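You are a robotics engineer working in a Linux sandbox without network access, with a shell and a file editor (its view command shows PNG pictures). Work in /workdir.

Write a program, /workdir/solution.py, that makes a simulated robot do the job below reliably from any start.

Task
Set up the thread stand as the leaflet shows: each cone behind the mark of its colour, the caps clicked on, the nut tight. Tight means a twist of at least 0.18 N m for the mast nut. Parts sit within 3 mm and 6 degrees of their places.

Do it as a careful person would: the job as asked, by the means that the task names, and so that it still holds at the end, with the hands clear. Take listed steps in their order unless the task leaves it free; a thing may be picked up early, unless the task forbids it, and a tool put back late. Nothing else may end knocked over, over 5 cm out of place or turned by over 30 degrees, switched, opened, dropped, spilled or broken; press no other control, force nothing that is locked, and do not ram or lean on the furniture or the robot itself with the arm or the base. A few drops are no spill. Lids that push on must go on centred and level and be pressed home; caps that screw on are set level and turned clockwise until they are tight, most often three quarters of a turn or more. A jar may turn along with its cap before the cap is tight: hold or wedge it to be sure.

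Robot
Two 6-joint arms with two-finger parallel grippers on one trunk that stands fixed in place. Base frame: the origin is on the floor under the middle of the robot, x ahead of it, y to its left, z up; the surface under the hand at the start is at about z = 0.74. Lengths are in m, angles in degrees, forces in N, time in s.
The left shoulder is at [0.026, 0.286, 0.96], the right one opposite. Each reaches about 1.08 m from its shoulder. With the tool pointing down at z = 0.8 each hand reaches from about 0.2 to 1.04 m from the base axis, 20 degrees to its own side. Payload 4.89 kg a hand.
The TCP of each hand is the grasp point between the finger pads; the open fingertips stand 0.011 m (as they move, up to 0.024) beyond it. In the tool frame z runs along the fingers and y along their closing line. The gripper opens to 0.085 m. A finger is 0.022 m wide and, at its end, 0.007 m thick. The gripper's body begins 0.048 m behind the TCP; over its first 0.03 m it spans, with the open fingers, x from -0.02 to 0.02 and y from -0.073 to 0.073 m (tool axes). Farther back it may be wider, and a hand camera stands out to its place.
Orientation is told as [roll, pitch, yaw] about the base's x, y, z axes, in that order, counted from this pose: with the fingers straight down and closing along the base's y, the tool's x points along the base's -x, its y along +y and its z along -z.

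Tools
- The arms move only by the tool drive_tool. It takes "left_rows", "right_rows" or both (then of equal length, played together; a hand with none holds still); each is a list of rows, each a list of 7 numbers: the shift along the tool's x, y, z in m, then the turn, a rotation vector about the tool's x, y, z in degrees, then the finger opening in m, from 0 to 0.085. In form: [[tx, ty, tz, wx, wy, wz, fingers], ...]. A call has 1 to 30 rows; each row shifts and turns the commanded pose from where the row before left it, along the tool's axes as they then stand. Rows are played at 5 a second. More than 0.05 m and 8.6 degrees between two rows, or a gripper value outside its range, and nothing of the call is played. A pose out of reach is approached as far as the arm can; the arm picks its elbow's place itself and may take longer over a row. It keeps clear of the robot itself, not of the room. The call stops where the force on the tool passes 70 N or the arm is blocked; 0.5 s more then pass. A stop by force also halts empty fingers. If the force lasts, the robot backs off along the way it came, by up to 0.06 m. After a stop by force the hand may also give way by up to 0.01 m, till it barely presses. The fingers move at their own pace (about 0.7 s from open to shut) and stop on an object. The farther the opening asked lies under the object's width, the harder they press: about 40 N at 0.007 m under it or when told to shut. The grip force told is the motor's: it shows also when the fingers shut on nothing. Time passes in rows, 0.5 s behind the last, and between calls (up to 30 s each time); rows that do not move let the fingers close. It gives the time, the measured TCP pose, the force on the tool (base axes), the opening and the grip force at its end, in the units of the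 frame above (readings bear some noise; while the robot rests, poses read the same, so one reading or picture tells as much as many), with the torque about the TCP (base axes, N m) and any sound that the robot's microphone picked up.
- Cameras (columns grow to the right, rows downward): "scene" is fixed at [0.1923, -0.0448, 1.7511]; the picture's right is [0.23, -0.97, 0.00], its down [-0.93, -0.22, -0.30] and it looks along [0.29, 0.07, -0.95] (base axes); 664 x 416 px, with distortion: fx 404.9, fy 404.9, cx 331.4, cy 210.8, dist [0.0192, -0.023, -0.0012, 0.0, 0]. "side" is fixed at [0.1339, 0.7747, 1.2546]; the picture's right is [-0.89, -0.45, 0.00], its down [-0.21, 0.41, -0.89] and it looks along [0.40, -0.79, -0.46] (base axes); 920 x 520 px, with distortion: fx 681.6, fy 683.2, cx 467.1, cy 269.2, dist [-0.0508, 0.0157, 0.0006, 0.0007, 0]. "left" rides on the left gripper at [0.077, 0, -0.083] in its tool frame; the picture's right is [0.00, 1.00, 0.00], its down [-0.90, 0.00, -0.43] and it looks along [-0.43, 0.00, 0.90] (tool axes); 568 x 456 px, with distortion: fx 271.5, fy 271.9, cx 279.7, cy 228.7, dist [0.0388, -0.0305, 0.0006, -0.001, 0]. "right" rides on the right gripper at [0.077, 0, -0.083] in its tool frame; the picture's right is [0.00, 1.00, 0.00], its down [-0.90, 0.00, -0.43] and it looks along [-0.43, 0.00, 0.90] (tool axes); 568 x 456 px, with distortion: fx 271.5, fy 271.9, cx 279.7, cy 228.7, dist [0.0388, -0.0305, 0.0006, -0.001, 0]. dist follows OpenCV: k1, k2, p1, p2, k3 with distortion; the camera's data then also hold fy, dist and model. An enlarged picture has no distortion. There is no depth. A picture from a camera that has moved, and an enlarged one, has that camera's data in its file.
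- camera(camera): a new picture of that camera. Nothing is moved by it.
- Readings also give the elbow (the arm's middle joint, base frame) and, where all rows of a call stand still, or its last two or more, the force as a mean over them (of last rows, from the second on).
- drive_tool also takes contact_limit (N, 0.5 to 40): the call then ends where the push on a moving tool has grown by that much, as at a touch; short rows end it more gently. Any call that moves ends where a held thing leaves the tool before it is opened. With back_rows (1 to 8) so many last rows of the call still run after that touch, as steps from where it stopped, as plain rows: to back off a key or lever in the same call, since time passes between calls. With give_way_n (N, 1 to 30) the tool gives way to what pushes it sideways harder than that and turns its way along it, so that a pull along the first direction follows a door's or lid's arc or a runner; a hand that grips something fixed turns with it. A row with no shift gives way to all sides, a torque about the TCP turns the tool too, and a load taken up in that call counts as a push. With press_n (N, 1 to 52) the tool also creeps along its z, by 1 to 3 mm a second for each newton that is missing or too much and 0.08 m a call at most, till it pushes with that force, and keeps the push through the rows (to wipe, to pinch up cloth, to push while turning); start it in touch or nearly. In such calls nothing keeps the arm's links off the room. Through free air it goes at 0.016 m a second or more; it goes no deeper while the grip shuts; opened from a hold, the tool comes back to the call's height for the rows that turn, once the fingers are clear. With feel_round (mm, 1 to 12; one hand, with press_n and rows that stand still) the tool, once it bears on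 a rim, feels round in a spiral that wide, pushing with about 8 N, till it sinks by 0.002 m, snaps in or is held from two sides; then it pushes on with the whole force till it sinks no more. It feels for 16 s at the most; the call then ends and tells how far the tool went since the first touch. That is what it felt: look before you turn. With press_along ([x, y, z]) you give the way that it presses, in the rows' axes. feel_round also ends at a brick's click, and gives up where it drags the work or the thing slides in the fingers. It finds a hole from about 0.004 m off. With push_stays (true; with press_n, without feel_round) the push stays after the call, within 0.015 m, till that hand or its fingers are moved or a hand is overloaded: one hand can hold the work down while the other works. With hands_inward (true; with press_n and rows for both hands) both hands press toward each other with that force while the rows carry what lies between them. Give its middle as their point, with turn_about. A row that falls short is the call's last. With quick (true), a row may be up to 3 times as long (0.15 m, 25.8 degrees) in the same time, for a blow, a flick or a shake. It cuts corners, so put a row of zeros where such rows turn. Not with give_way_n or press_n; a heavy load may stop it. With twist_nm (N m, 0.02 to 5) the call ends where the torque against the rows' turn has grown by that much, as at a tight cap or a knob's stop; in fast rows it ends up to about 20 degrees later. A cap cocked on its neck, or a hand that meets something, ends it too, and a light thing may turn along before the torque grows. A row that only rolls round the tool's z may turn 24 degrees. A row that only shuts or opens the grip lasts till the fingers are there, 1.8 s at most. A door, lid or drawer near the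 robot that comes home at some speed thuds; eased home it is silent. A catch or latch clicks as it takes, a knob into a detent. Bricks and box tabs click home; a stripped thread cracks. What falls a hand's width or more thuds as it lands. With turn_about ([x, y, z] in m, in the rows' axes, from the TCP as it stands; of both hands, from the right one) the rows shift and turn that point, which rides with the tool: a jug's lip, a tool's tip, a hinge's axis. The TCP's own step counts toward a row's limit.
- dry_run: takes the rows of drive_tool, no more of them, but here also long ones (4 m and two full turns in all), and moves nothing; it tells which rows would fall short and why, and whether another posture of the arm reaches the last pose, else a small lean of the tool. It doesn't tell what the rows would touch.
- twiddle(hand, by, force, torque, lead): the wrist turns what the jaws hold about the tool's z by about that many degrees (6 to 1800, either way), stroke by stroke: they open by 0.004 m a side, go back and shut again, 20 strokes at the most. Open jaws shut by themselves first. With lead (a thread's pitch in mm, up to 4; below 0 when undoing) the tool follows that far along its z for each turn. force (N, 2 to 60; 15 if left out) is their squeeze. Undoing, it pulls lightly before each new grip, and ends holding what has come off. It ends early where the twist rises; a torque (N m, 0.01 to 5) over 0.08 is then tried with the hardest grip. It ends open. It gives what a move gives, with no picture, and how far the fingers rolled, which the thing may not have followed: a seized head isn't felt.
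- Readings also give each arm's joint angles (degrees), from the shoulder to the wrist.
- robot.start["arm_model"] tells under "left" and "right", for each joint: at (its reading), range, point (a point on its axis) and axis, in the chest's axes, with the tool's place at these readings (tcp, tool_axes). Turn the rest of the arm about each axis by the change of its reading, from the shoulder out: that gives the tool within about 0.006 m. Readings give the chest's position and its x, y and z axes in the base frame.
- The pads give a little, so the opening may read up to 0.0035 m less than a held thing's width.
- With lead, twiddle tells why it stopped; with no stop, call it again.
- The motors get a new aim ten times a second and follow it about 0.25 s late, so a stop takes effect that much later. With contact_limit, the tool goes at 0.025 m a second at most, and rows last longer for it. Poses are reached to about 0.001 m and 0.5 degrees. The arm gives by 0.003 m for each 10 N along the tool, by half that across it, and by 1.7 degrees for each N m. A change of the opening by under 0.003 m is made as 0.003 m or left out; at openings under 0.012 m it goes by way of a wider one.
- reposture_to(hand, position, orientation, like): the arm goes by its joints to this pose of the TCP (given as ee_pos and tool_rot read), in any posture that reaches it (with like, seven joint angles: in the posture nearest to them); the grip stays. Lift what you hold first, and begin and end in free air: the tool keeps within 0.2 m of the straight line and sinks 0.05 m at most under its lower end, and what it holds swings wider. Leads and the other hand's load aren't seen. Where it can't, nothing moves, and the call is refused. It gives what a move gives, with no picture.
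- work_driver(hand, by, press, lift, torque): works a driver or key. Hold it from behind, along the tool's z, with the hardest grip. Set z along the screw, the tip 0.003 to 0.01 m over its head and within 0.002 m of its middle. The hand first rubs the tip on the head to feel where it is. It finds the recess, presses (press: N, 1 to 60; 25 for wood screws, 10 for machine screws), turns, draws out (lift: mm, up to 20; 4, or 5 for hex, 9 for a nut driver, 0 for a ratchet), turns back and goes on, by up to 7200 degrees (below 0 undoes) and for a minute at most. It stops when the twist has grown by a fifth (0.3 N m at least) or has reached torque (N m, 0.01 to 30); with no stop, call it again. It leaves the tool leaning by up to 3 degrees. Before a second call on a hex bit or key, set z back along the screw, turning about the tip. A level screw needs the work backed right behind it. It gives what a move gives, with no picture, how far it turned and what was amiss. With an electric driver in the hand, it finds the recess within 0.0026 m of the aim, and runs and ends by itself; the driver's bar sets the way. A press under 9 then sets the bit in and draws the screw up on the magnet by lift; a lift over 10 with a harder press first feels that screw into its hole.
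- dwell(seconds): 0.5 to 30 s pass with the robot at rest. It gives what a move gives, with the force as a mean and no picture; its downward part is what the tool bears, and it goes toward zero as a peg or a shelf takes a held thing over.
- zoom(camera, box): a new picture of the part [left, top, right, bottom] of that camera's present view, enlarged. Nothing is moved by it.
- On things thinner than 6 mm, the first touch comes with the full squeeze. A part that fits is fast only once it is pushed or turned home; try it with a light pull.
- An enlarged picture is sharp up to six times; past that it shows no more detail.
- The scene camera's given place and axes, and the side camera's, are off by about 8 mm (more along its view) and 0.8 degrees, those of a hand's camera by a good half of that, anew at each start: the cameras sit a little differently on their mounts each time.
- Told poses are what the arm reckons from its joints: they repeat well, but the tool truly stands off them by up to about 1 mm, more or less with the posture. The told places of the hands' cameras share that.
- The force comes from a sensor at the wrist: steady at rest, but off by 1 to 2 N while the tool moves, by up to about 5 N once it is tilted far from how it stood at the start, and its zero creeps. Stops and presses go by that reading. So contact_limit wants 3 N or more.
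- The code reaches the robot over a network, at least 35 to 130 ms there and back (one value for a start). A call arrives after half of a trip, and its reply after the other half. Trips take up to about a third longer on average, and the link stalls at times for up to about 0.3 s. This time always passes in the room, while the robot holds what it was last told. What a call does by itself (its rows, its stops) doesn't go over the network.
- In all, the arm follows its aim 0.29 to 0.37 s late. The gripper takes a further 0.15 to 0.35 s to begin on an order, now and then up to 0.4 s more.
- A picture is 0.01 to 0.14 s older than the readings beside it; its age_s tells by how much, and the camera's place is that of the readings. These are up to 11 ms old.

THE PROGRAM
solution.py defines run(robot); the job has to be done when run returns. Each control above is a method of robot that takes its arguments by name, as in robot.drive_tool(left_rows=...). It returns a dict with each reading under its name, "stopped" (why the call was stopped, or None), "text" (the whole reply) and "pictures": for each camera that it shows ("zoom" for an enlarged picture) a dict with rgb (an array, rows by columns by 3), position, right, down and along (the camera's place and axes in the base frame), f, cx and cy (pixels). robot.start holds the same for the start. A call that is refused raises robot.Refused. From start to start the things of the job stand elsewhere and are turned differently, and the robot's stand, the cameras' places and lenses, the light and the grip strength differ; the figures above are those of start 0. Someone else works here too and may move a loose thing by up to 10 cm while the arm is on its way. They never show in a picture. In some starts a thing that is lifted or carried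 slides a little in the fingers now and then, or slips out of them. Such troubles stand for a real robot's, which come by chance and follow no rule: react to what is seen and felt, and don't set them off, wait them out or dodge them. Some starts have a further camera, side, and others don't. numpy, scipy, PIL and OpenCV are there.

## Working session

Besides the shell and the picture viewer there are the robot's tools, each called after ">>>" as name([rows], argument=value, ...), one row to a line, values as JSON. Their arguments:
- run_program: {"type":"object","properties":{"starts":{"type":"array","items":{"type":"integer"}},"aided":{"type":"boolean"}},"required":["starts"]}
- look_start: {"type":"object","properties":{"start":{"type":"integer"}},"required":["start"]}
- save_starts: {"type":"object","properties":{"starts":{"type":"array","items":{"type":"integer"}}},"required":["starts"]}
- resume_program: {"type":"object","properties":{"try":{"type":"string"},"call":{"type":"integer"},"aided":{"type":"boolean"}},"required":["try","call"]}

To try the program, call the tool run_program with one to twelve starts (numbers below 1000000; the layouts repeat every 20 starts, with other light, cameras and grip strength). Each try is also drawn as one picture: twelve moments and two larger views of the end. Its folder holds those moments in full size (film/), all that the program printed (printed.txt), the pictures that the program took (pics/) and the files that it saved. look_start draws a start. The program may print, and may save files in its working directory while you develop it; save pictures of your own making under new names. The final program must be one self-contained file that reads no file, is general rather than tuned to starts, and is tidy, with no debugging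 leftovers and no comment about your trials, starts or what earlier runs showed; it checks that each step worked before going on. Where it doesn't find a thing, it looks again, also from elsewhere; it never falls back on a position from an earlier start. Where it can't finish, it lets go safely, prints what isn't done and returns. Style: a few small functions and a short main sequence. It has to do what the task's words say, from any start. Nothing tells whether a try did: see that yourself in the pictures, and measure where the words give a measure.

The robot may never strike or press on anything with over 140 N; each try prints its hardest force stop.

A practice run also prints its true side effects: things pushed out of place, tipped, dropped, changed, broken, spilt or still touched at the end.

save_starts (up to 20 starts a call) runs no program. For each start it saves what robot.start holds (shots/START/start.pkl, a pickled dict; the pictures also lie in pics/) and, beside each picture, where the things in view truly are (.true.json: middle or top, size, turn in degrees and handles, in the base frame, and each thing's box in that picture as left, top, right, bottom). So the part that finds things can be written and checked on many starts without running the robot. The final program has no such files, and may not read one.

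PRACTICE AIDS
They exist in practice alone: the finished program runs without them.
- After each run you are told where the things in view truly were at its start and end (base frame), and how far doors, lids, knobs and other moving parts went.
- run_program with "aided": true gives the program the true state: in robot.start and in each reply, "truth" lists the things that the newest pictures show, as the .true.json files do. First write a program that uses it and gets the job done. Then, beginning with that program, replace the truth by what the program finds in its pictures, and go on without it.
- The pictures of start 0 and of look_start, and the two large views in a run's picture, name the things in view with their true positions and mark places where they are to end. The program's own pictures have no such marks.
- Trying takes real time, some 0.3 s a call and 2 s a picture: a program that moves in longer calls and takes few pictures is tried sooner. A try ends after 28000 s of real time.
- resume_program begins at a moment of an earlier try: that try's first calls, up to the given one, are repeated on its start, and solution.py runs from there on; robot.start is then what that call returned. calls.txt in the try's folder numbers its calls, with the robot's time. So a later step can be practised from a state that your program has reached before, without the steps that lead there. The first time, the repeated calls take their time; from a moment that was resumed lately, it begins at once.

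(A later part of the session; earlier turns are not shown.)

View /workdir/tmp/m.jpg

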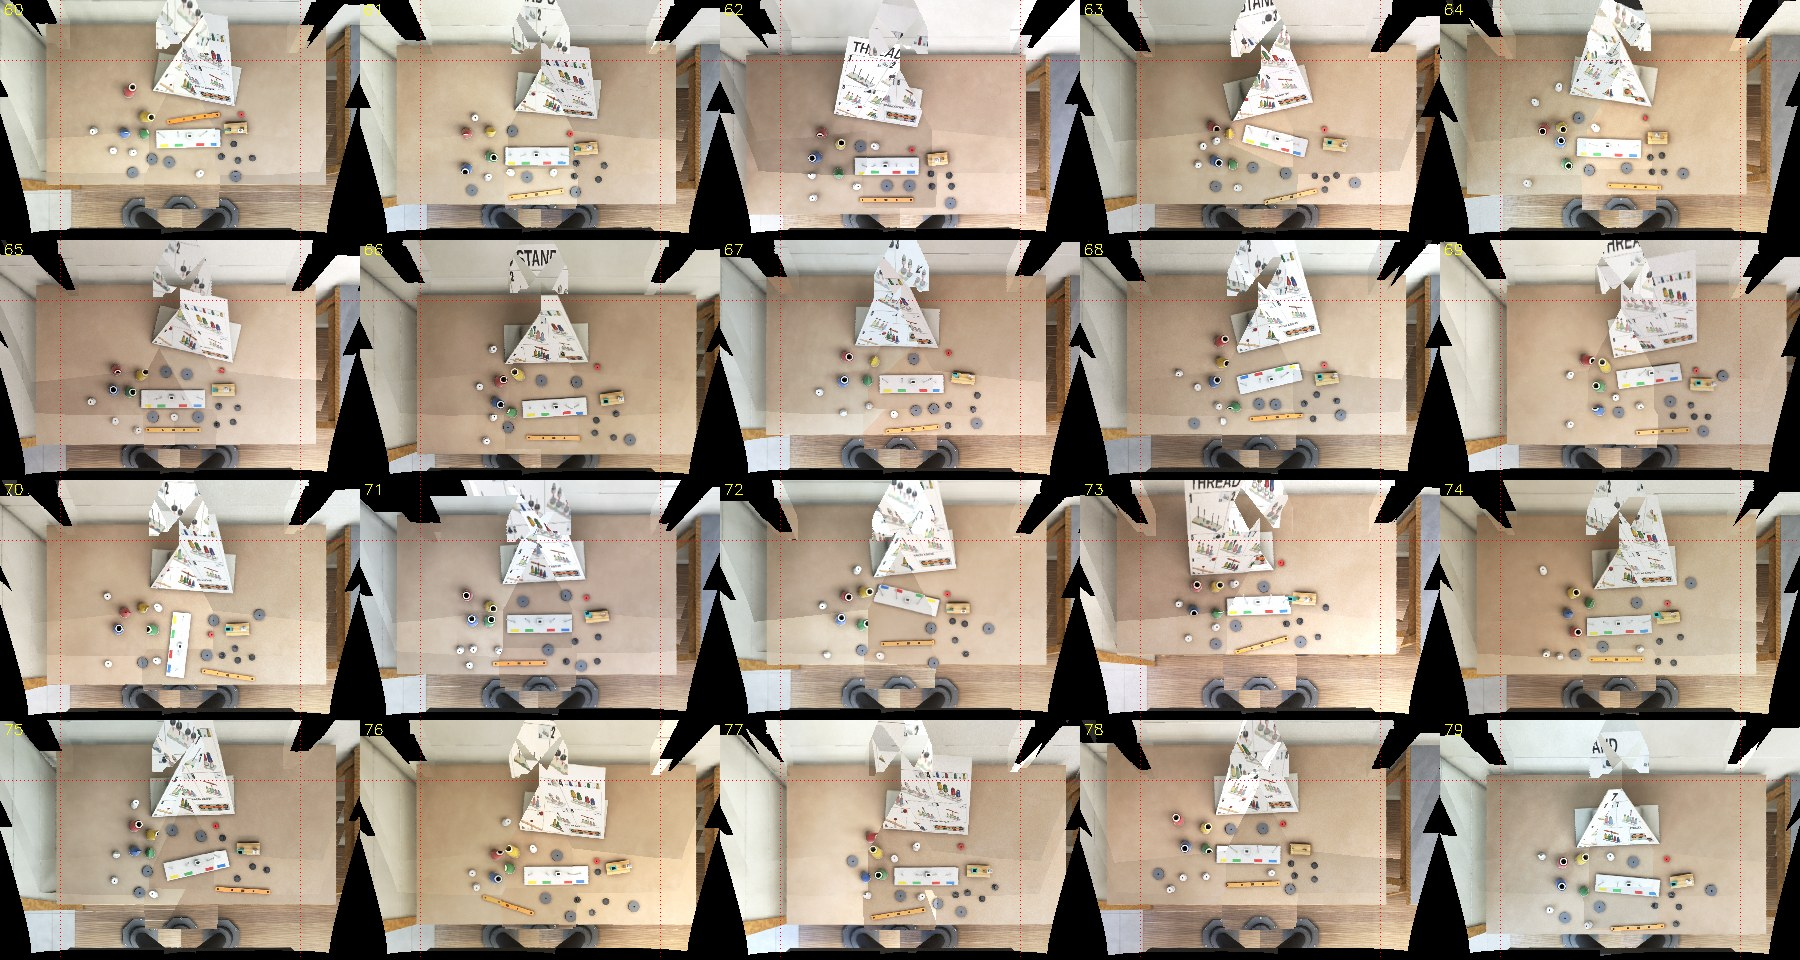

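```bash
cd /workdir; wc -l dev/*.py; cat dev/a_geom.py dev/b_parts.py
```

```text
   179 dev/a_geom.py
    92 dev/b_parts.py
   420 dev/c_vision.py
   162 dev/d_arm.py
    31 dev/e1.py
    26 dev/e10.py
    34 dev/e2.py
    20 dev/e3.py
    15 dev/e4.py
    42 dev/e5.py
    23 dev/e6.py
    24 dev/e7.py
    13 dev/e8.py
    21 dev/e9.py
   221 dev/e_bench.py
   568 dev/f_job.py
    46 dev/lib0.py
    27 dev/off.py
    13 dev/off2.py
    43 dev/v0.py
   132 dev/z_debug.py
  2152 total
import contextlib
import itertools
from collections import namedtuple
from functools import cached_property, lru_cache

import cv2
import numpy as np
from scipy.optimize import least_squares
from scipy.spatial.transform import Rotation

MM = 0.001
UP = np.array([0.0, 0.0, 1.0])


# ---------------------------------------------------------------- frames

def frame(position=(0, 0, 0), turn=(0, 0, 0)):
    """4x4 pose from a position and a rotation vector in degrees."""
    pose = np.eye(4)
    pose[:3, :3] = Rotation.from_rotvec(turn, degrees=True).as_matrix()
    pose[:3, 3] = position
    return pose


def inv(pose):
    return np.linalg.inv(pose)


def carry(pose, points):
    return np.asarray(points, float) @ pose[:3, :3].T + pose[:3, 3]


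def unit(vectors):
    return vectors / np.maximum(np.linalg.norm(vectors, axis=-1, keepdims=True), 1e-12)


def turn_of(pose):
    return Rotation.from_matrix(pose[:3, :3]).as_rotvec(degrees=True)


def heading(pose, axis=0):
    return np.degrees(np.arctan2(pose[1, axis], pose[0, axis]))


def tilt(pose):
    return np.degrees(np.arccos(np.clip(pose[2, 2], -1, 1)))


def wrap(angle, period=360):
    return (angle + period / 2) % period - period / 2


def apart(a, b):
    """Level distance of two poses."""
    return np.linalg.norm(a[:2, 3] - b[:2, 3])


def shifted(pose, shift):
    return frame(shift) @ pose


def raised(pose, height):
    return shifted(pose, UP * height)


def turned(pose, turn):
    """The pose turned on the spot, about base axes."""
    return shifted(frame(turn=turn) @ shifted(pose, -pose[:3, 3]), pose[:3, 3])


# ---------------------------------------------------------------- shapes (given in mm, kept in m)

def circle(x, y, radius, z, count=36):
    """Points of a level circle, with their tangents."""
    a = np.arange(count) * 2 * np.pi / count
    return np.c_[x + radius * np.cos(a), y + radius * np.sin(a), z + 0 * a, -np.sin(a), np.cos(a), 0 * a]


def line(a, b):
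    """Points of a straight edge, with their tangents."""
    a, b = np.array(a, float), np.array(b, float)
    count = int(np.clip(np.linalg.norm(b - a) / (2 * MM), 4, 20))
    steps = np.arange(1, count + 1) / (count + 1)
    return np.c_[a + np.outer(steps, b - a), np.tile(unit(b - a), (count, 1))]


class Round:
    """An upright cylinder or cone frustum."""

    def __init__(self, low_radius, top_radius, low, top, x=0, y=0):
        self.r0, self.r1, self.z0, self.z1, self.x, self.y = MM * np.array([low_radius, top_radius, low, top, x, y])

    def corners(self):
        return self.rims()[:, :3]

    def rims(self):
        ends = {(self.r0, self.z0), (self.r1, self.z1)}
        return np.vstack([circle(self.x, self.y, r, z, int(np.clip(r / MM * 4, 16, 48))) for r, z in ends])

    def edges(self, eye):
        if self.z1 - self.z0 < 4 * MM:
            return self.rims()
        slope = (self.r1 - self.r0) / (self.z1 - self.z0)
        dx, dy = eye[0] - self.x, eye[1] - self.y
        cos = (self.r0 + slope * (eye[2] - self.z0)) / max(np.hypot(dx, dy), 1e-9)
        flanks = np.arctan2(dy, dx) + np.arccos(cos) * np.array([-1, 1]) if abs(cos) < 1 else []
        return np.vstack([self.rims()] + [line(*[(self.x + r * np.cos(a), self.y + r * np.sin(a), z)
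                                                 for r, z in ((self.r0, self.z0), (self.r1, self.z1))]) for a in flanks])

    def distance(self, p):
        radius = np.interp(p[..., 2], [self.z0, self.z1], [self.r0, self.r1])
        return outside(np.hypot(p[..., 0] - self.x, p[..., 1] - self.y) - radius,
                       np.maximum(self.z0 - p[..., 2], p[..., 2] - self.z1))


class Box:
    """An upright box; with no height, a rectangle."""

    def __init__(self, length, width, low, top, x=0, y=0):
        self.middle = MM * np.array([x, y, (low + top) / 2])
        self.half = MM * np.array([length, width, top - low]) / 2

    def corners(self):
        return self.middle + self.half * np.array(list(itertools.product((-1, 1), repeat=3)))

    def edges(self, eye):
        c = self.corners()
        pairs = {(i, i | bit) for i in range(8) for bit in (1, 2, 4) if not i & bit}
        return np.vstack([line(c[i], c[j]) for i, j in sorted(pairs) if self.half[2] > 0 or not (i | j) & 1])

    def distance(self, p):
        return outside(*np.moveaxis(np.abs(p - self.middle) - self.half, -1, 0))


class Stroke:
    """A single straight edge."""

    def __init__(self, start, end):
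        self.points = line(MM * np.array(start), MM * np.array(end))

    def edges(self, eye):
        return self.points


def outside(*overshoots):
    """Signed distance from how far a point lies beyond each pair of faces."""
    beyond = np.array(overshoots)
    return np.linalg.norm(np.maximum(beyond, 0), axis=0) + np.minimum(beyond.max(axis=0), 0)


def ring(radius, z, x=0, y=0):
    return Round(radius, radius, z, z, x, y)


def corners(solids):
    return np.vstack([solid.corners() for solid in solids])


def distance(solids, pose, points):
    local = carry(inv(pose), points)
    return np.min([solid.distance(local) for solid in solids] + [np.ones(local.shape[:-1])], axis=0)


def skin(solids):
    """Points all over the solids' surfaces."""
    points = [corners(solids)]
    for solid in solids:
        spans = zip(solid.corners().min(0), solid.corners().max(0))
        grid = np.stack(np.meshgrid(*[np.linspace(a, b, int((b - a) / (5 * MM)) + 2) for a, b in spans]), -1).reshape(-1, 3)
        points.append(grid[np.abs(solid.distance(grid) + 2 * MM) < 2.5 * MM])
    return np.vstack(points)


def hidden(points, eye, solids, pose):
    """Which points the solids hide from the eye."""
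    steps = np.r_[0.6, 1.2, 2, 3, 4.5, np.arange(6, 40, 3), np.arange(40, 260, 5)] * MM
    steps = np.minimum(steps, np.linalg.norm(eye - points, axis=1, keepdims=True) - 0.03)
    sight = points[:, None] + unit(eye - points)[:, None] * steps[..., None]
    return (distance(solids, pose, sight) < -0.15 * MM).any(axis=1)


# ---------------------------------------------------------------- the parts, the stand and the gripper

# solids: the body, standing on the origin; lines: holes and prints that show as edges; period: the turn that maps it
# onto itself (0 if round); width: across the grip; tips: height of the fingertips on it; squeeze: opening under width;
# lying: its tilt when it lies on its side (0 if it is flat and both its faces are alike); waist: height of the grip on
# it when it has tumbled; blank: those of its solids that lack its colour.
Kind = namedtuple("Kind", "name colour solids lines period width tips squeeze lying waist blank", defaults=(0,) * 6 + ((),))

TABLE_GUESS = 0.74
SLAB_TOP, SOCKET_TOP, PIN_TOP = 14, 35, 122
PIN_X, PIN_Y, MARK_Y = (-122, -52, 52, 122), 8, -32
THREAD_COLOURS = ("yellow", "green", "red", "blue")

PINS = [Round(3, 3, SLAB_TOP, PIN_TOP - 0.9, x, PIN_Y) for x in PIN_X]
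MARKS = [Box(39.4, 14.5, SLAB_TOP, SLAB_TOP, x, MARK_Y) for x in PIN_X]
SLAB = Box(320, 88, 0, SLAB_TOP)
STAND = Kind("stand", "white", PINS + [Box(23.8, 19.9, SLAB_TOP, SOCKET_TOP, 0, PIN_Y)],
             MARKS + [ring(2.1, PIN_TOP, x, PIN_Y) for x in PIN_X] + [Box(14.7, 10.7, SOCKET_TOP, SOCKET_TOP, 0, PIN_Y)], 360)
CUSHION = Kind("cushion", "dark", [Round(27, 27, 0, 8.4), Round(27, 26.4, 8.4, 9)], [ring(4.6, 9), ring(3.5, 7.9)],
               0, 54, 2, 10, 0, 6)
HOLDER = Kind("holder", "white", [Round(17.4, 15.2, 0, 22.5), Round(13, 13, 22.5, 35.2), Round(13, 12.3, 35.2, 36)],
              [ring(4.3, 36), ring(3.3, 35), ring(4.3, 0)], 0, 26, 24, 9, 95.6, 15)
TUBE_ENDS = [Round(26.5, 26.5, 0, 5), Round(15.1, 15.1, 78.5, 85)]
CONES = {colour: Kind(colour + " cone", colour, TUBE_ENDS + [Round(26.4, 18.5, 5, 78.5)], [ring(10.5, 85)],
                      0, 42.5, 53, 7.5, 96.2, 48, TUBE_ENDS) for colour in THREAD_COLOURS}
CAP = Kind("cap", "dark", [Round(17, 17, 0, 2), Round(17, 16.4, 2, 2.6), Round(9, 9, 2.6, 17.1), Round(9, 8.2, 17.1, 17.9)],
           [ring(9, 14.4), ring(3.5, 0)], 0, 18, 4.5, 18, 118, 1.3)
SHANK_END = [Box(13.6, 9.6, 0, 0)] * 4
FOOT = Kind("mast foot", "teal", [Box(13.8, 9.8, 0, 75), Box(21.8, 17.8, 75, 101.8)],
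            SHANK_END + [Box(14.8, 10.8, 101.5, 101.5)], 180, 18, 82, 18, 87, 48)
ROD_SHANK = [Box(13.8, 9.8, 0, 89)]
ROD = Kind("mast rod", "grey", ROD_SHANK + [Box(21.8, 17.8, 89, 93.8), Box(13.8, 9.8, 93.8, 102.8), Round(2.9, 2.9, 102.8, 115.2)],
           SHANK_END + [ring(2.1, 116)], 180, 18, 80, 18, 87.5, 48, ROD_SHANK)
BAR = Kind("guide bar", "orange", [Box(267.6, 19.8, 0, 10)],
           [Box(14.9, 10.9, 10, 10)] + [Box(8.1, 8.1, 10, 10, x) for x in PIN_X], 180, 20, 1.5, 20, 0, 6)
NUT = Kind("nut", "red", [Round(8.4, 9, 0, 0.6), Round(9, 9, 0.6, 3), Round(13.1, 13.1, 3, 12.5)],
           [ring(12.6, 13), ring(4.2, 13), ring(3.3, 12.1), ring(4.1, 0)], 0, 26, 3.5, 7, 90, 7.5)
PIN_END = Kind("pin", None, [Round(3, 3, SLAB_TOP - PIN_TOP, -0.9)], [ring(2.1, 0)])
SOCKET = Kind("socket", None, [Box(23.8, 19.9, -21, 0)], [Box(14.7, 10.7, 0, 0)], 180)
FOOT_HEAD = Kind("foot's head", None, [Box(21.8, 17.8, -27, -0.2)], [Box(14.8, 10.8, -0.5, -0.5)], 180)
SPIGOT = Kind("spigot", None, [Box(21.8, 17.8, -14, -9.2), Box(13.8, 9.8, -9.2, -0.2), Round(2.9, 2.9, -0.2, 12.2)],
              [ring(2.1, 13)], 180)
STUD = Kind("stud", None, [Round(2.9, 2.9, -13, -0.8), Box(267.6, 19.8, -22, -12)],
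            [ring(2.1, 0), Box(14.9, 10.9, -12, -12)], 180)
RACK = Kind("rack", "wood", [Box(110, 56, 0, 24)], [], 180)
RACK_FLOOR, RACK_HOLE = 4, 30
LEAFLET = [Box(60, 420, 0, 297, 30), Box(60, 420, 30, 230, 90), Box(55, 420, 60, 160, 147)]
LEAFLET_LEAN, LEAFLET_FRINGE = frame(turn=(0, 30, 0)), [Box(24, 460, -5, 315)]
OPEN_PADS = Kind("pads", "dark", [], [Stroke((x0, side * y0, z0), (x1, side * y1, z1)) for side in (-1, 1) for x0, y0, z0, x1, y1, z1 in (
    (-11, 42.7, -22, -11, 42.7, 4), (-8, 43.15, 11, 8, 43.15, 11), (11, 44, 6.8, 11, 48.5, 6.8), (11, 44.5, -27.1, 11, 49, -27.1),
    (11, 44.05, -23, 11, 44.05, 5), (11, 50.3, -23, 11, 50.3, 3))])
PALM, WRIST = 47 * MM, 242 * MM
WRIST_JOINT = skin([Round(60, 60, -60, 60)])


def fingertip(opening):
    """How far the fingertips stand beyond the TCP: they swing on a 57 mm link."""
    return np.sqrt(0.05715 ** 2 - (opening / 2 - 0.0051) ** 2) - 0.0322


def gripper(opening):
    """The gripper's solids in the tool frame."""
    tip, half = fingertip(opening) / MM, opening / 2 / MM
    fingers = [Box(length, width, tip - back, tip - front, 0, side * (half + offset)) for side in (-1, 1)
               for length, width, back, front, offset in ((22, 7, 38, 0, 3.5), (22, 7, 45, 6, 10), (28, 32, 60, 42, 16))]
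    return fingers + [Box(39, 2 * max(half + 32, 67), -100, tip - 58), Round(40, 40, -200, -95), Round(62, 62, -320, -190),
                      Box(70, 30, -130, -86, 65), Box(24, 36, -125, -79, -46)]


@lru_cache
def gripper_skin(opening):
    return skin(gripper(opening))


def middle(kind):
    return (corners(kind.solids).min(0) + corners(kind.solids).max(0)) / 2


def hub(kind, pose):
    """The pose moved to the part's middle."""
    return pose @ frame(middle(kind))


def lowest(kind, pose):
    return carry(pose, corners(kind.solids))[:, 2].min()


def stood(kind, pose, floor):
    """The pose at the height where the part touches the level `floor`."""
    return raised(pose, floor - lowest(kind, pose))
```

```bash
cd /workdir; cat dev/c_vision.py
```

```text
# ---------------------------------------------------------------- pictures

class View:
    """A picture of the camera that sits at `mount` on the tool; `blockers` are (solids, pose) pairs in its way."""

    def __init__(self, picture, tool, mount, mount_error=np.eye(4), blockers=()):
        self.rgb = picture["rgb"]
        self.size = np.array(self.rgb.shape[1::-1])
        self.focal = np.array([picture["f"], picture.get("fy", picture["f"])])
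        self.centre = np.array([picture["cx"], picture["cy"]]) - 0.5
        self.dist = np.array(picture.get("dist", np.zeros(5)), float)
        self.told = frame(carry(tool, mount))
        self.told[:3, :3] = Rotation.from_matrix(np.array([picture[k] for k in ("right", "down", "along")]).T).as_matrix()
        self.pose = self.told @ mount_error
        self.tool, self.blockers = tool, list(blockers)

    @property
    def eye(self):
        return self.pose[:3, 3]

    def pixels(self, in_camera):
        depth = np.maximum(in_camera[..., 2], 0.005)
        x, y = in_camera[..., 0] / depth, in_camera[..., 1] / depth
        r = np.minimum(x * x + y * y, 2.2)
        k1, k2, p1, p2, _ = self.dist
        scale = 1 + k1 * r + k2 * r * r + 2 * p1 * y + 2 * p2 * x
        return np.stack([x * scale + p2 * r, y * scale + p1 * r], -1) * self.focal + self.centre

    def project(self, points):
        return self.pixels(carry(inv(self.pose), points))

    def hit(self, pixels, z):
        """Where the pixels' rays meet the level plane at z."""
        flat = (np.reshape(pixels, (-1, 1, 2)) - self.centre) / self.focal
        flat = cv2.undistortPoints(flat, np.eye(3), self.dist)[:, 0]
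        rays = np.c_[flat, np.ones(len(flat))] @ self.pose[:3, :3].T
        return self.eye + rays * (z - self.eye[2]) / np.minimum(rays[:, 2:], -1e-3)

    def inside(self, pixels, margin=0):
        return ((pixels >= margin) & (pixels <= self.size - 1 - margin)).all(-1)

    def silhouette(self, solids, pose, blank=()):
        mask = np.zeros(self.rgb.shape[:2], np.uint8)
        shapes = [(carry(inv(self.pose) @ pose, solid.corners()), solid not in blank) for solid in solids]
        for points, filled in sorted(shapes, key=lambda shape: -np.linalg.norm(shape[0].mean(0))):
            if points[:, 2].min() > 0.02:
                cv2.fillConvexPoly(mask, cv2.convexHull(np.int32(self.pixels(points) * 8)), int(filled), shift=3)
        return mask

    def patch(self, kind, pose):
        """Where the part would show its colour; the rod's bright shank mirrors the table only while it stands."""
        return self.silhouette(kind.solids, pose, () if kind is ROD and tilt(pose) > 30 else kind.blank)

    @cached_property
    def clear(self):
        """The pixels that no blocker covers."""
        covered = sum(self.silhouette(*blocker) for blocker in self.blockers)
        return cv2.dilate(covered, np.ones((9, 9), np.uint8)) == 0

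    @cached_property
    def tones(self):
        """Log brightness, red over green and green over blue, each against the bare table near by."""
        log = np.log(cv2.GaussianBlur(np.float32(self.rgb), (0, 0), 0.8) + 8)
        tones = np.dstack([log.mean(2), log[..., 0] - log[..., 1], log[..., 1] - log[..., 2]])
        small = tones[::4, ::4]
        spots = self.hit(np.stack(np.mgrid[:self.size[1]:4, :self.size[0]:4][::-1], -1), TABLE_GUESS).reshape(small.shape)
        brownish = (small[..., 1:].sum(2) > 0.08) & (small[..., 0] > 4.2)
        likely = brownish & (np.abs(spots[..., 0] - 0.58) < 0.26) & (np.abs(spots[..., 1]) < 0.6)
        table = usual = np.median(small[likely] if likely.sum() > 200 else small.reshape(-1, 3), axis=0)
        for slack in (1.3, 1, 1):
            bare = np.float32((np.abs(small - table) < slack * np.array([0.22, 0.05, 0.05])).all(2))[..., None]
            blurred = cv2.GaussianBlur(np.dstack([small * bare, bare]), (0, 0), 7)
            table = (blurred[..., :3] + 0.003 * usual) / (blurred[..., 3:] + 0.003)
        return tones - cv2.resize(table, tuple(map(int, self.size)))

    @cached_property
    def colours(self):
        light, red, yellow = np.moveaxis(self.tones, -1, 0)
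        warm = red + yellow
        plain = (np.abs(red + 0.1) < 0.2) & (np.abs(yellow + 0.13) < 0.22)
        masks = dict(white=plain & (light > -0.06) & (warm - 0.25 * np.minimum(light, 0.3) < -0.14),
                     dark=plain & ((light < -0.05) & (warm < -0.15) | (light < -0.33) & (warm < -0.02)),
                     red=(red > 0.33) & (yellow < 0.15),
                     orange=(yellow > 0.13) & (red > -0.03) & (red < 0.5) & (warm > 0.22),
                     wood=(yellow > 0.06) & (np.abs(red) < 0.2),
                     table=(np.abs(light) < 0.25) & (np.abs(red) < 0.07) & (np.abs(yellow) < 0.06),
                     yellow=(yellow > 0.25) & (red > -0.25) & (red < 0.1),
                     green=(red < -0.27) & (yellow > 0.03),
                     teal=(red < -0.35) & (yellow < 0.03) & (yellow > -0.32),
                     blue=(red < -0.25) & (yellow < -0.33))
        masks.update(grey=masks["white"] | masks["dark"], mark=np.any([masks[colour] for colour in THREAD_COLOURS], axis=0))
        return {name: mask & self.clear for name, mask in masks.items()}

    def sample(self, mask, points):
        """The mask's value at the points, and whether they are in sight."""
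        pixels = np.round(self.project(points)).astype(int)
        u, v = np.moveaxis(np.clip(pixels, 0, self.size - 1), -1, 0)
        seen = self.inside(pixels) & self.clear[v, u]
        return mask[v, u] & seen, seen

    def shows(self, kind, pose):
        return self.sample(self.clear, carry(pose, corners(kind.solids)))[1].mean() > 0.9

    def blobs(self, colour, least=8, within=True):
        """The pixels of each patch of that colour."""
        count, labels, stats, _ = cv2.connectedComponentsWithStats(np.uint8(self.colours[colour] & within))
        return [np.argwhere(labels[y:y + h, x:x + w] == i)[:, ::-1] + (x, y)
                for i, (x, y, w, h, area) in enumerate(stats) if i and area >= least]


# ---------------------------------------------------------------- finding things by colour

def agreement(views, probes, poses):
    """For each pose, how well its probes (colour, points, weight) land on their colours."""
    score = 0
    for colour, points, weight in probes:
        spots = points @ poses[:, :3, :3].transpose(0, 2, 1) + poses[:, None, :3, 3]
        hits, seen = np.sum([view.sample(view.colours[colour], spots) for view in views], axis=(0, 3))
        score = score + weight * hits / np.maximum(seen, 0.8 * len(points))
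    return score


def slide(views, probes, pose, span, swing=0):
    """(score, pose): the best pose within `span` and `swing` degrees of the given one, on its level."""
    for shrink in (1, 1 / 3, 1 / 9):
        steps = np.linspace(-1, 1, 7) * shrink
        spins = [turned(pose, UP * angle) for angle in (steps * swing if swing else [0])]
        poses = np.repeat(spins, 49, axis=0)
        offsets = np.tile(list(itertools.product(steps, steps)), (len(spins), 1))
        poses[:, :2, 3] += offsets * span
        scores = agreement(views, probes, poses)
        best = np.argmax(scores - 1e-3 * np.linalg.norm(offsets, axis=1))
        pose = poses[best]
    return scores[best], pose


def best_of(views, probes, poses, span, swing):
    """(score, pose): the likeliest of the poses, refined."""
    seeds = np.argsort(-agreement(views, probes, np.array(poses)))[:4]
    return max((slide(views, probes, poses[i], span, swing) for i in seeds), key=lambda found: found[0])


def outline_probes(view, kind, pose, height):
    """Probes within and just round the outline that the part would show; None if it would be out of sight."""
    body = view.patch(kind, pose)
    thin, thick = (cv2.getStructuringElement(cv2.MORPH_ELLIPSE, (n, n)) for n in (3, 9))
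    probes = []
    for mask, weight in ((cv2.erode(body, thin), 1), (cv2.dilate(body, thick) - cv2.dilate(body, thin), -1)):
        pixels = cv2.findNonZero(mask)
        if pixels is None:
            return None
        pixels = pixels[np.random.default_rng(0).integers(len(pixels), size=120)]
        probes.append((kind.colour, carry(inv(pose), view.hit(pixels, height)), weight))
    return probes


def long_axis(points):
    """Heading along which the points spread most."""
    along = np.linalg.eigh(np.cov(points[:, :2].T))[1][:, 1]
    return np.degrees(np.arctan2(along[1], along[0]))


def spot(view, kind, floor, least=0.76):
    """(score, pose) of each part of that kind that stands upright on the level `floor` in a wide picture."""
    found, height = [], floor + middle(kind)[2]
    for blob in view.blobs(kind.colour):
        spots = view.hit(blob, height)
        pose = frame([*spots.mean(0)[:2], floor], UP * (long_axis(spots) if kind.period else 0))
        if not in_work_area(pose) or not 0.35 < len(blob) / max(view.silhouette(kind.solids, pose).sum(), 1) < 2.2:
            continue
        for span in (0.02, 0.008, 0.003):
            probes = outline_probes(view, kind, pose, height)
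            score, pose = slide([view], probes, pose, span, span * 400 if kind.period else 0) if probes else (0, pose)
        if score > least and view.shows(kind, pose):
            found.append((score, pose))
    return found


def attitudes(kind, along):
    """For each tilt at which a dropped part may come to rest, its turns about its middle; `along` is a likely heading."""
    for lean in (0, kind.lying - 20, kind.lying, kind.lying + 18, 180) if kind.lying else (0, 16, 90):
        swings = range(0, 360, 15 if kind.period or lean % 180 else 360)
        yield [frame(turn=UP * (along + swing)) @ frame(turn=(0, lean, 0)) @ frame(-middle(kind), UP * spin)
               for swing in swings for spin in ((0, 90) if kind.period else (0,))]


def overlay(view, kind, pose, blob, within):
    """(overlap, pose): the pose moved on its level until the part's patch lies on the blob."""
    height = hub(kind, pose)[2, 3]
    spot, miss = view.hit(blob.mean(0), height)[0], hub(kind, pose)[:3, 3]
    for _ in range(3):
        pose = shifted(pose, spot - miss)
        patch = view.patch(kind, pose) & within
        moments = cv2.moments(patch, True)
        miss = view.hit(np.array([moments["m10"], moments["m01"]]) / moments["m00"], height)[0] if moments["m00"] else spot
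    common = patch[blob[:, 1], blob[:, 0]].sum()
    return common / (len(blob) + moments["m00"] - common), pose


def distinct(finds, count):
    """The best few (score, pose) pairs that are turned well apart."""
    kept = []
    for score, pose in sorted(finds, key=lambda found: -found[0]):
        if all(np.linalg.norm(turn_of(inv(pose) @ other)) > 60 for _, other in kept):
            kept.append((score, pose))
    return kept[:count]


def spot_tumbled(view, kind, floor, known):
    """For each patch of the part's colour that the known things don't explain, the likeliest (overlap, pose) pairs."""
    covered = sum(view.silhouette(*thing) for thing in known)
    within = view.clear & (cv2.dilate(covered, np.ones((3, 3), np.uint8)) == 0)
    for blob in view.blobs(kind.colour, 30, within):
        spots = view.hit(blob, floor + 0.01)
        place = frame([*spots.mean(0)[:2], floor])
        if in_work_area(place) and on_table(view, place) and 0.2 < len(blob) / max(view.silhouette(kind.solids, place).sum(), 1) < 6:
            groups = [[overlay(view, kind, stood(kind, pose, floor), blob, within) for pose in poses]
                      for poses in attitudes(kind, long_axis(spots))]
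            likely = sorted((found for group in groups for found in distinct(group, 4)), key=lambda found: -found[0])
            if likely[0][0] > 0.45 and view.shows(kind, likely[0][1]):
                yield [found for found in likely if found[0] > 0.6 * likely[0][0]]


def on_table(view, pose):
    bare, seen = view.sample(view.colours["table"], carry(pose, circle(0, 0, 0.05, 0)[:, :3]))
    return bare.sum() > 0.3 * seen.sum()


def in_work_area(pose):
    return 0.2 < pose[0, 3] < 1.0 and abs(pose[1, 3]) < 0.68


def slab_points(xs, ys):
    return MM * np.array([(x, y, SLAB_TOP) for x in xs for y in ys])


SLAB_RIMS = [slab_points([x], range(-32, 33, 8)) for x in (-152, 152)] + [slab_points(range(-140, 141, 20), [y]) for y in (-36, 36)]


def stand_gone(view, stand):
    """Whether bare table shows where a rim of the slab should be."""
    samples = [view.sample(view.colours["table"], carry(stand, rim)) for rim in SLAB_RIMS]
    return any(bare.sum() > max(4, 0.6 * seen.sum()) for bare, seen in samples)


def stand_probes(colours=("mark",) * 4):
    prints = [(colour, slab_points(x + np.arange(-16, 17, 8), MARK_Y + np.array([-4, 0, 4])), 0.15) for colour, x in zip(colours, PIN_X)]
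    gaps = slab_points([x + d for x in PIN_X for d in (-25, 25)] + [0], MARK_Y + np.array([-4, 4]))
    bare = slab_points([-154, -87, -20, 20, 87, 154], [-18, 36])
    return prints + [("white", gaps, 0.25), ("white", bare, 0.15)]


def spot_stand(view, floor, *hunches):
    """(score, pose) of the empty stand, from any two of its marks; its white slab tells which way it faces."""
    blobs = [blob for colour in THREAD_COLOURS for blob in view.blobs(colour, 20)]
    spots = [view.hit(blob, floor + SLAB_TOP * MM) for blob in blobs]
    marks = [points.mean(0) for points in spots if 0.005 < np.linalg.norm(points.std(0)) < 0.018]
    poses = list(hunches)
    for (a, b), (xa, xb) in itertools.product(itertools.permutations(marks, 2), itertools.combinations(PIN_X, 2)):
        if abs(np.linalg.norm(b - a) - (xb - xa) * MM) < 0.014:
            pose = frame([*(a + b)[:2] / 2, floor], UP * np.degrees(np.arctan2(*(b - a)[1::-1])))
            poses.append(pose @ frame([-(xa + xb) / 2 * MM, -MARK_Y * MM, 0]))
    return best_of([view], stand_probes(), poses, 0.009, 2) if poses else (0, None)


def spot_moved_stand(view, stand, colours):
    """(score, pose) of the stand within 12 cm of where it stood."""
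    shifts = np.array([frame([x, y, 0]) for x in np.arange(-0.12, 0.121, 0.012) for y in np.arange(-0.12, 0.121, 0.008)])
    poses = stand @ shifts[:, None] @ np.array([frame(turn=UP * yaw) for yaw in range(-36, 37, 4)])
    probes = stand_probes(colours) + [("table", rim, -0.5) for rim in SLAB_RIMS]
    return best_of([view], probes, poses.reshape(-1, 4, 4), 0.009, 2)


def mark_colours(views, stand):
    """The colour of the mark before each pin."""
    votes = [[sum(view.sample(view.colours[colour], carry(stand, slab_points(x + np.arange(-14, 15, 4), [MARK_Y])))[0].sum()
                  for view in views) for colour in THREAD_COLOURS] for x in PIN_X]
    order = max(itertools.permutations(range(4)), key=lambda order: sum(votes[i][c] for i, c in enumerate(order)))
    return [THREAD_COLOURS[c] for c in order]


def spot_leaflet(views, floor):
    """(score, pose) of the big white sheet that leans behind the parts."""
    def on_leaflet(ys, zs):
        return carry(LEAFLET_LEAN, [(0, y, z) for y in ys for z in zs])

    half, across, up = LEAFLET[0].half[1], np.linspace(-0.2, 0.2, 15), np.linspace(0.01, 0.2, 7)
    within = np.vstack([on_leaflet(across, [0.006, 0.012, 0.1, 0.19]), on_leaflet([0.008 - half, half - 0.008], up)])
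    beside = np.vstack([np.c_[np.full(15, -0.012), across, np.zeros(15)], on_leaflet([-0.012 - half, half + 0.012], up)])
    probes = [("white", within, 1), ("white", beside, -1)]
    poses = [frame([x, y, floor], UP * yaw) for x in np.arange(0.5, 1.0, 0.02)
             for y in np.arange(-0.4, 0.41, 0.04) for yaw in range(-40, 41, 8)]
    return best_of(views, probes, poses, 0.03, 6)


# ---------------------------------------------------------------- measuring things by their edges

def visible_edges(view, kind, pose, others):
    """The part's edge points and tangents (in its own frame) that the view should show."""
    edges = np.vstack([shape.edges(carry(inv(pose), view.eye)) for shape in kind.solids + kind.lines])
    edges = edges[view.inside(view.project(carry(pose, edges[:, :3])), 4)]
    for solids, place in [(kind.solids, pose), *view.blockers, *others] if kind.solids else []:
        edges = edges[~hidden(carry(pose, edges[:, :3]), view.eye, solids, place)]
    return edges


def edge_pixels(view, edges, pose):
    """Where the edge points fall in the picture, their normals there, and how many pixels a millimetre spans."""
    points = carry(pose, edges[:, :3])
    pixels = view.project(points)
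    normals = unit(view.project(points + 1e-4 * edges[:, 3:] @ pose[:3, :3].T) - pixels)[:, ::-1] * (-1, 1)
    return pixels, normals, MM * view.focal[0] / np.linalg.norm(points.mean(0) - view.eye)


def contrast(view, pixels, normals, blur):
    """How sharply the picture changes along the normals, at the given blur."""
    image = cv2.GaussianBlur(np.sqrt(np.float32(view.rgb) + 4), (0, 0), blur)
    ahead, behind = (cv2.remap(image, np.float32(pixels + side * blur / 2 * normals), None, cv2.INTER_LINEAR,
                               borderMode=cv2.BORDER_REPLICATE) for side in (1, -1))
    return np.linalg.norm(ahead - behind, axis=2)


def match_edges(view, edges, pose, reach):
    """Pairs the edge points with the picture's edges within `reach` mm: points, pixels, normals and the reach in pixels."""
    pixels, normals, scale = edge_pixels(view, edges, pose)
    reach = max(2.0, reach * scale)
    steps = np.linspace(-1.1, 1.1, 23) * reach
    slope = contrast(view, pixels + normals * steps[:, None, None], normals, np.clip(reach / 8, 0.9, 3))
    before, here, after = slope[:-2], slope[1:-1], slope[2:]
    merit = np.sqrt(here) * np.exp(-(steps[1:-1, None] / reach) ** 2) * (here >= before) * (here > after) * (here > 0.09)
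    best = merit.argmax(0), np.arange(len(pixels))
    bend = np.minimum(before[best] - 2 * here[best] + after[best], -1e-6)
    offsets = steps[1 + best[0]] + 0.1 * reach * (before[best] - after[best]) / (2 * bend)
    found = merit[best] > 0
    return edges[found, :3], (pixels + normals * offsets[:, None])[found], normals[found], reach


def weights(view, kind, pose, pixels, normals):
    """Edges within the part's outline or in glare count little: they may not show."""
    u, v = np.clip(np.int32(pixels + normals * np.array([-5, 5])[:, None, None]), 0, view.size - 1).T
    inner = view.silhouette(kind.solids, pose)[v, u].all(1)
    return np.where(inner | (view.rgb[v, u] > 240).all((1, 2)), 0.2, 1)


def fit(view, kind, guess, spread, others=(), pivot=None):
    """The part's pose by its edges, and the share of them that match.

    `spread` is the doubt in the guess along and about the axes of the frame `pivot`, or else its own (mm, degrees)."""
    pivot = guess if pivot is None else pivot
    on_pivot = inv(pivot) @ guess

    def pose_at(change):
        return pivot @ frame(change[:3] * spread[:3] * MM, change[3:] * spread[3:]) @ on_pivot

    def slopes(measure):
        return np.stack([(measure(change + step) - measure(change)) / 0.01 for step in np.eye(6) * 0.01], -1)

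    change, draw = np.zeros(6), np.random.default_rng(0)
    for width, blur in ((1.2, 0.7), (0.4, 0.4)):
        edges = visible_edges(view, kind, pose_at(change), others)
        if len(edges) < 16:
            return guess, 0
        pixels, normals, scale = edge_pixels(view, edges, pose_at(change))
        trials = np.vstack([np.zeros(6), draw.normal(0, width, (900, 6))])
        moves = np.moveaxis(slopes(lambda at: view.project(carry(pose_at(at), edges[:, :3]))) @ trials.T, -1, 0)
        merit = np.sqrt(contrast(view, pixels + moves, normals, max(blur * scale, 1))).mean(1)
        change = change + trials[np.argmax(merit * (1 - 0.004 * ((change + trials) ** 2).sum(1)))]
    edges = visible_edges(view, kind, pose_at(change), others)
    for reach in (1.6, 1.2, 0.8, 0.5, 0.4):
        points, pixels, normals, limit = match_edges(view, edges, pose_at(change), reach) if len(edges) else [[]] * 4
        if len(points) < 12:
            return guess, 0

        def misses(at):
            return ((view.project(carry(pose_at(at), points)) - pixels) * normals).sum(1) / limit

        slope = slopes(misses)
        for _ in range(4):
            miss = misses(change)
            weighted = slope.T * (600 / len(miss) / (1 + (3 * miss) ** 2) ** 2)
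            change = change - np.linalg.solve(weighted @ slope + np.eye(6), weighted @ miss + change)
    pose = pose_at(change)
    matched = weights(view, kind, pose, pixels, normals)[np.abs(misses(change)) < 0.7]
    return pose, matched.sum() / weights(view, kind, pose, *edge_pixels(view, edges, pose)[:2]).sum()


def solve_mount(views, stands, pads):
    """The hand camera's mount error and the stand's pose that explain where each view alone put the stand and the pads."""
    on_stand = np.vstack([slab_points(PIN_X, [MARK_Y]), MM * np.array([(x, PIN_Y, z) for x in PIN_X for z in (SLAB_TOP, 90)])])
    on_pads = corners([Box(22, 90, -20, 5)])[:8 if pads else 0]
    seen = [view.project(np.vstack([carry(stand, on_stand), carry(pad, on_pads)]))
            for view, stand, pad in zip(views, stands, pads or stands)]
    start = frame([*stands[0][:2, 3], TABLE_GUESS], UP * heading(stands[0]))
    doubt = np.array([5, 5, 5, 0.6, 0.6, 0.6, 30, 30, 0.25, 10])

    def unpack(x):
        return frame(x[:3] * MM, x[3:6]), start @ frame(x[6:9] * MM, UP * x[9])

    def misses(x):
        error, stand = unpack(x)
        points = [carry(inv(view.told @ error), np.vstack([carry(stand, on_stand), carry(view.tool, on_pads)])) for view in views]
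        return np.concatenate([(view.pixels(here) - pixels)[view.inside(pixels)].ravel() for view, here, pixels in zip(views, points, seen)])

    x = least_squares(lambda x: np.r_[misses(x), x / doubt], np.zeros(10), loss="soft_l1", f_scale=0.5).x
    return *unpack(x), np.sqrt(np.mean(misses(x) ** 2))


def calibration(views, stands):
    """Mount error, stand and miss in pixels, from views of the stand with the fingers wide open."""
    stands = [fit(view, STAND, stand, (3, 3, 5, 0.8, 0.8, 1))[0] for view, stand in zip(views, stands)]
    pads = None
    for _ in range(3):
        error, stand, miss = solve_mount(views, stands, pads)
        for view in views:
            view.pose = view.told @ error
        stands = [fit(view, STAND, stand, (1, 1, 1, 0.3, 0.3, 0.4))[0] for view in views]
        pads = [fit(view, OPEN_PADS, view.tool, (1, 1, 1, 0.2, 0.2, 0.2))[0] for view in views]
    return solve_mount(views, stands, pads)
```

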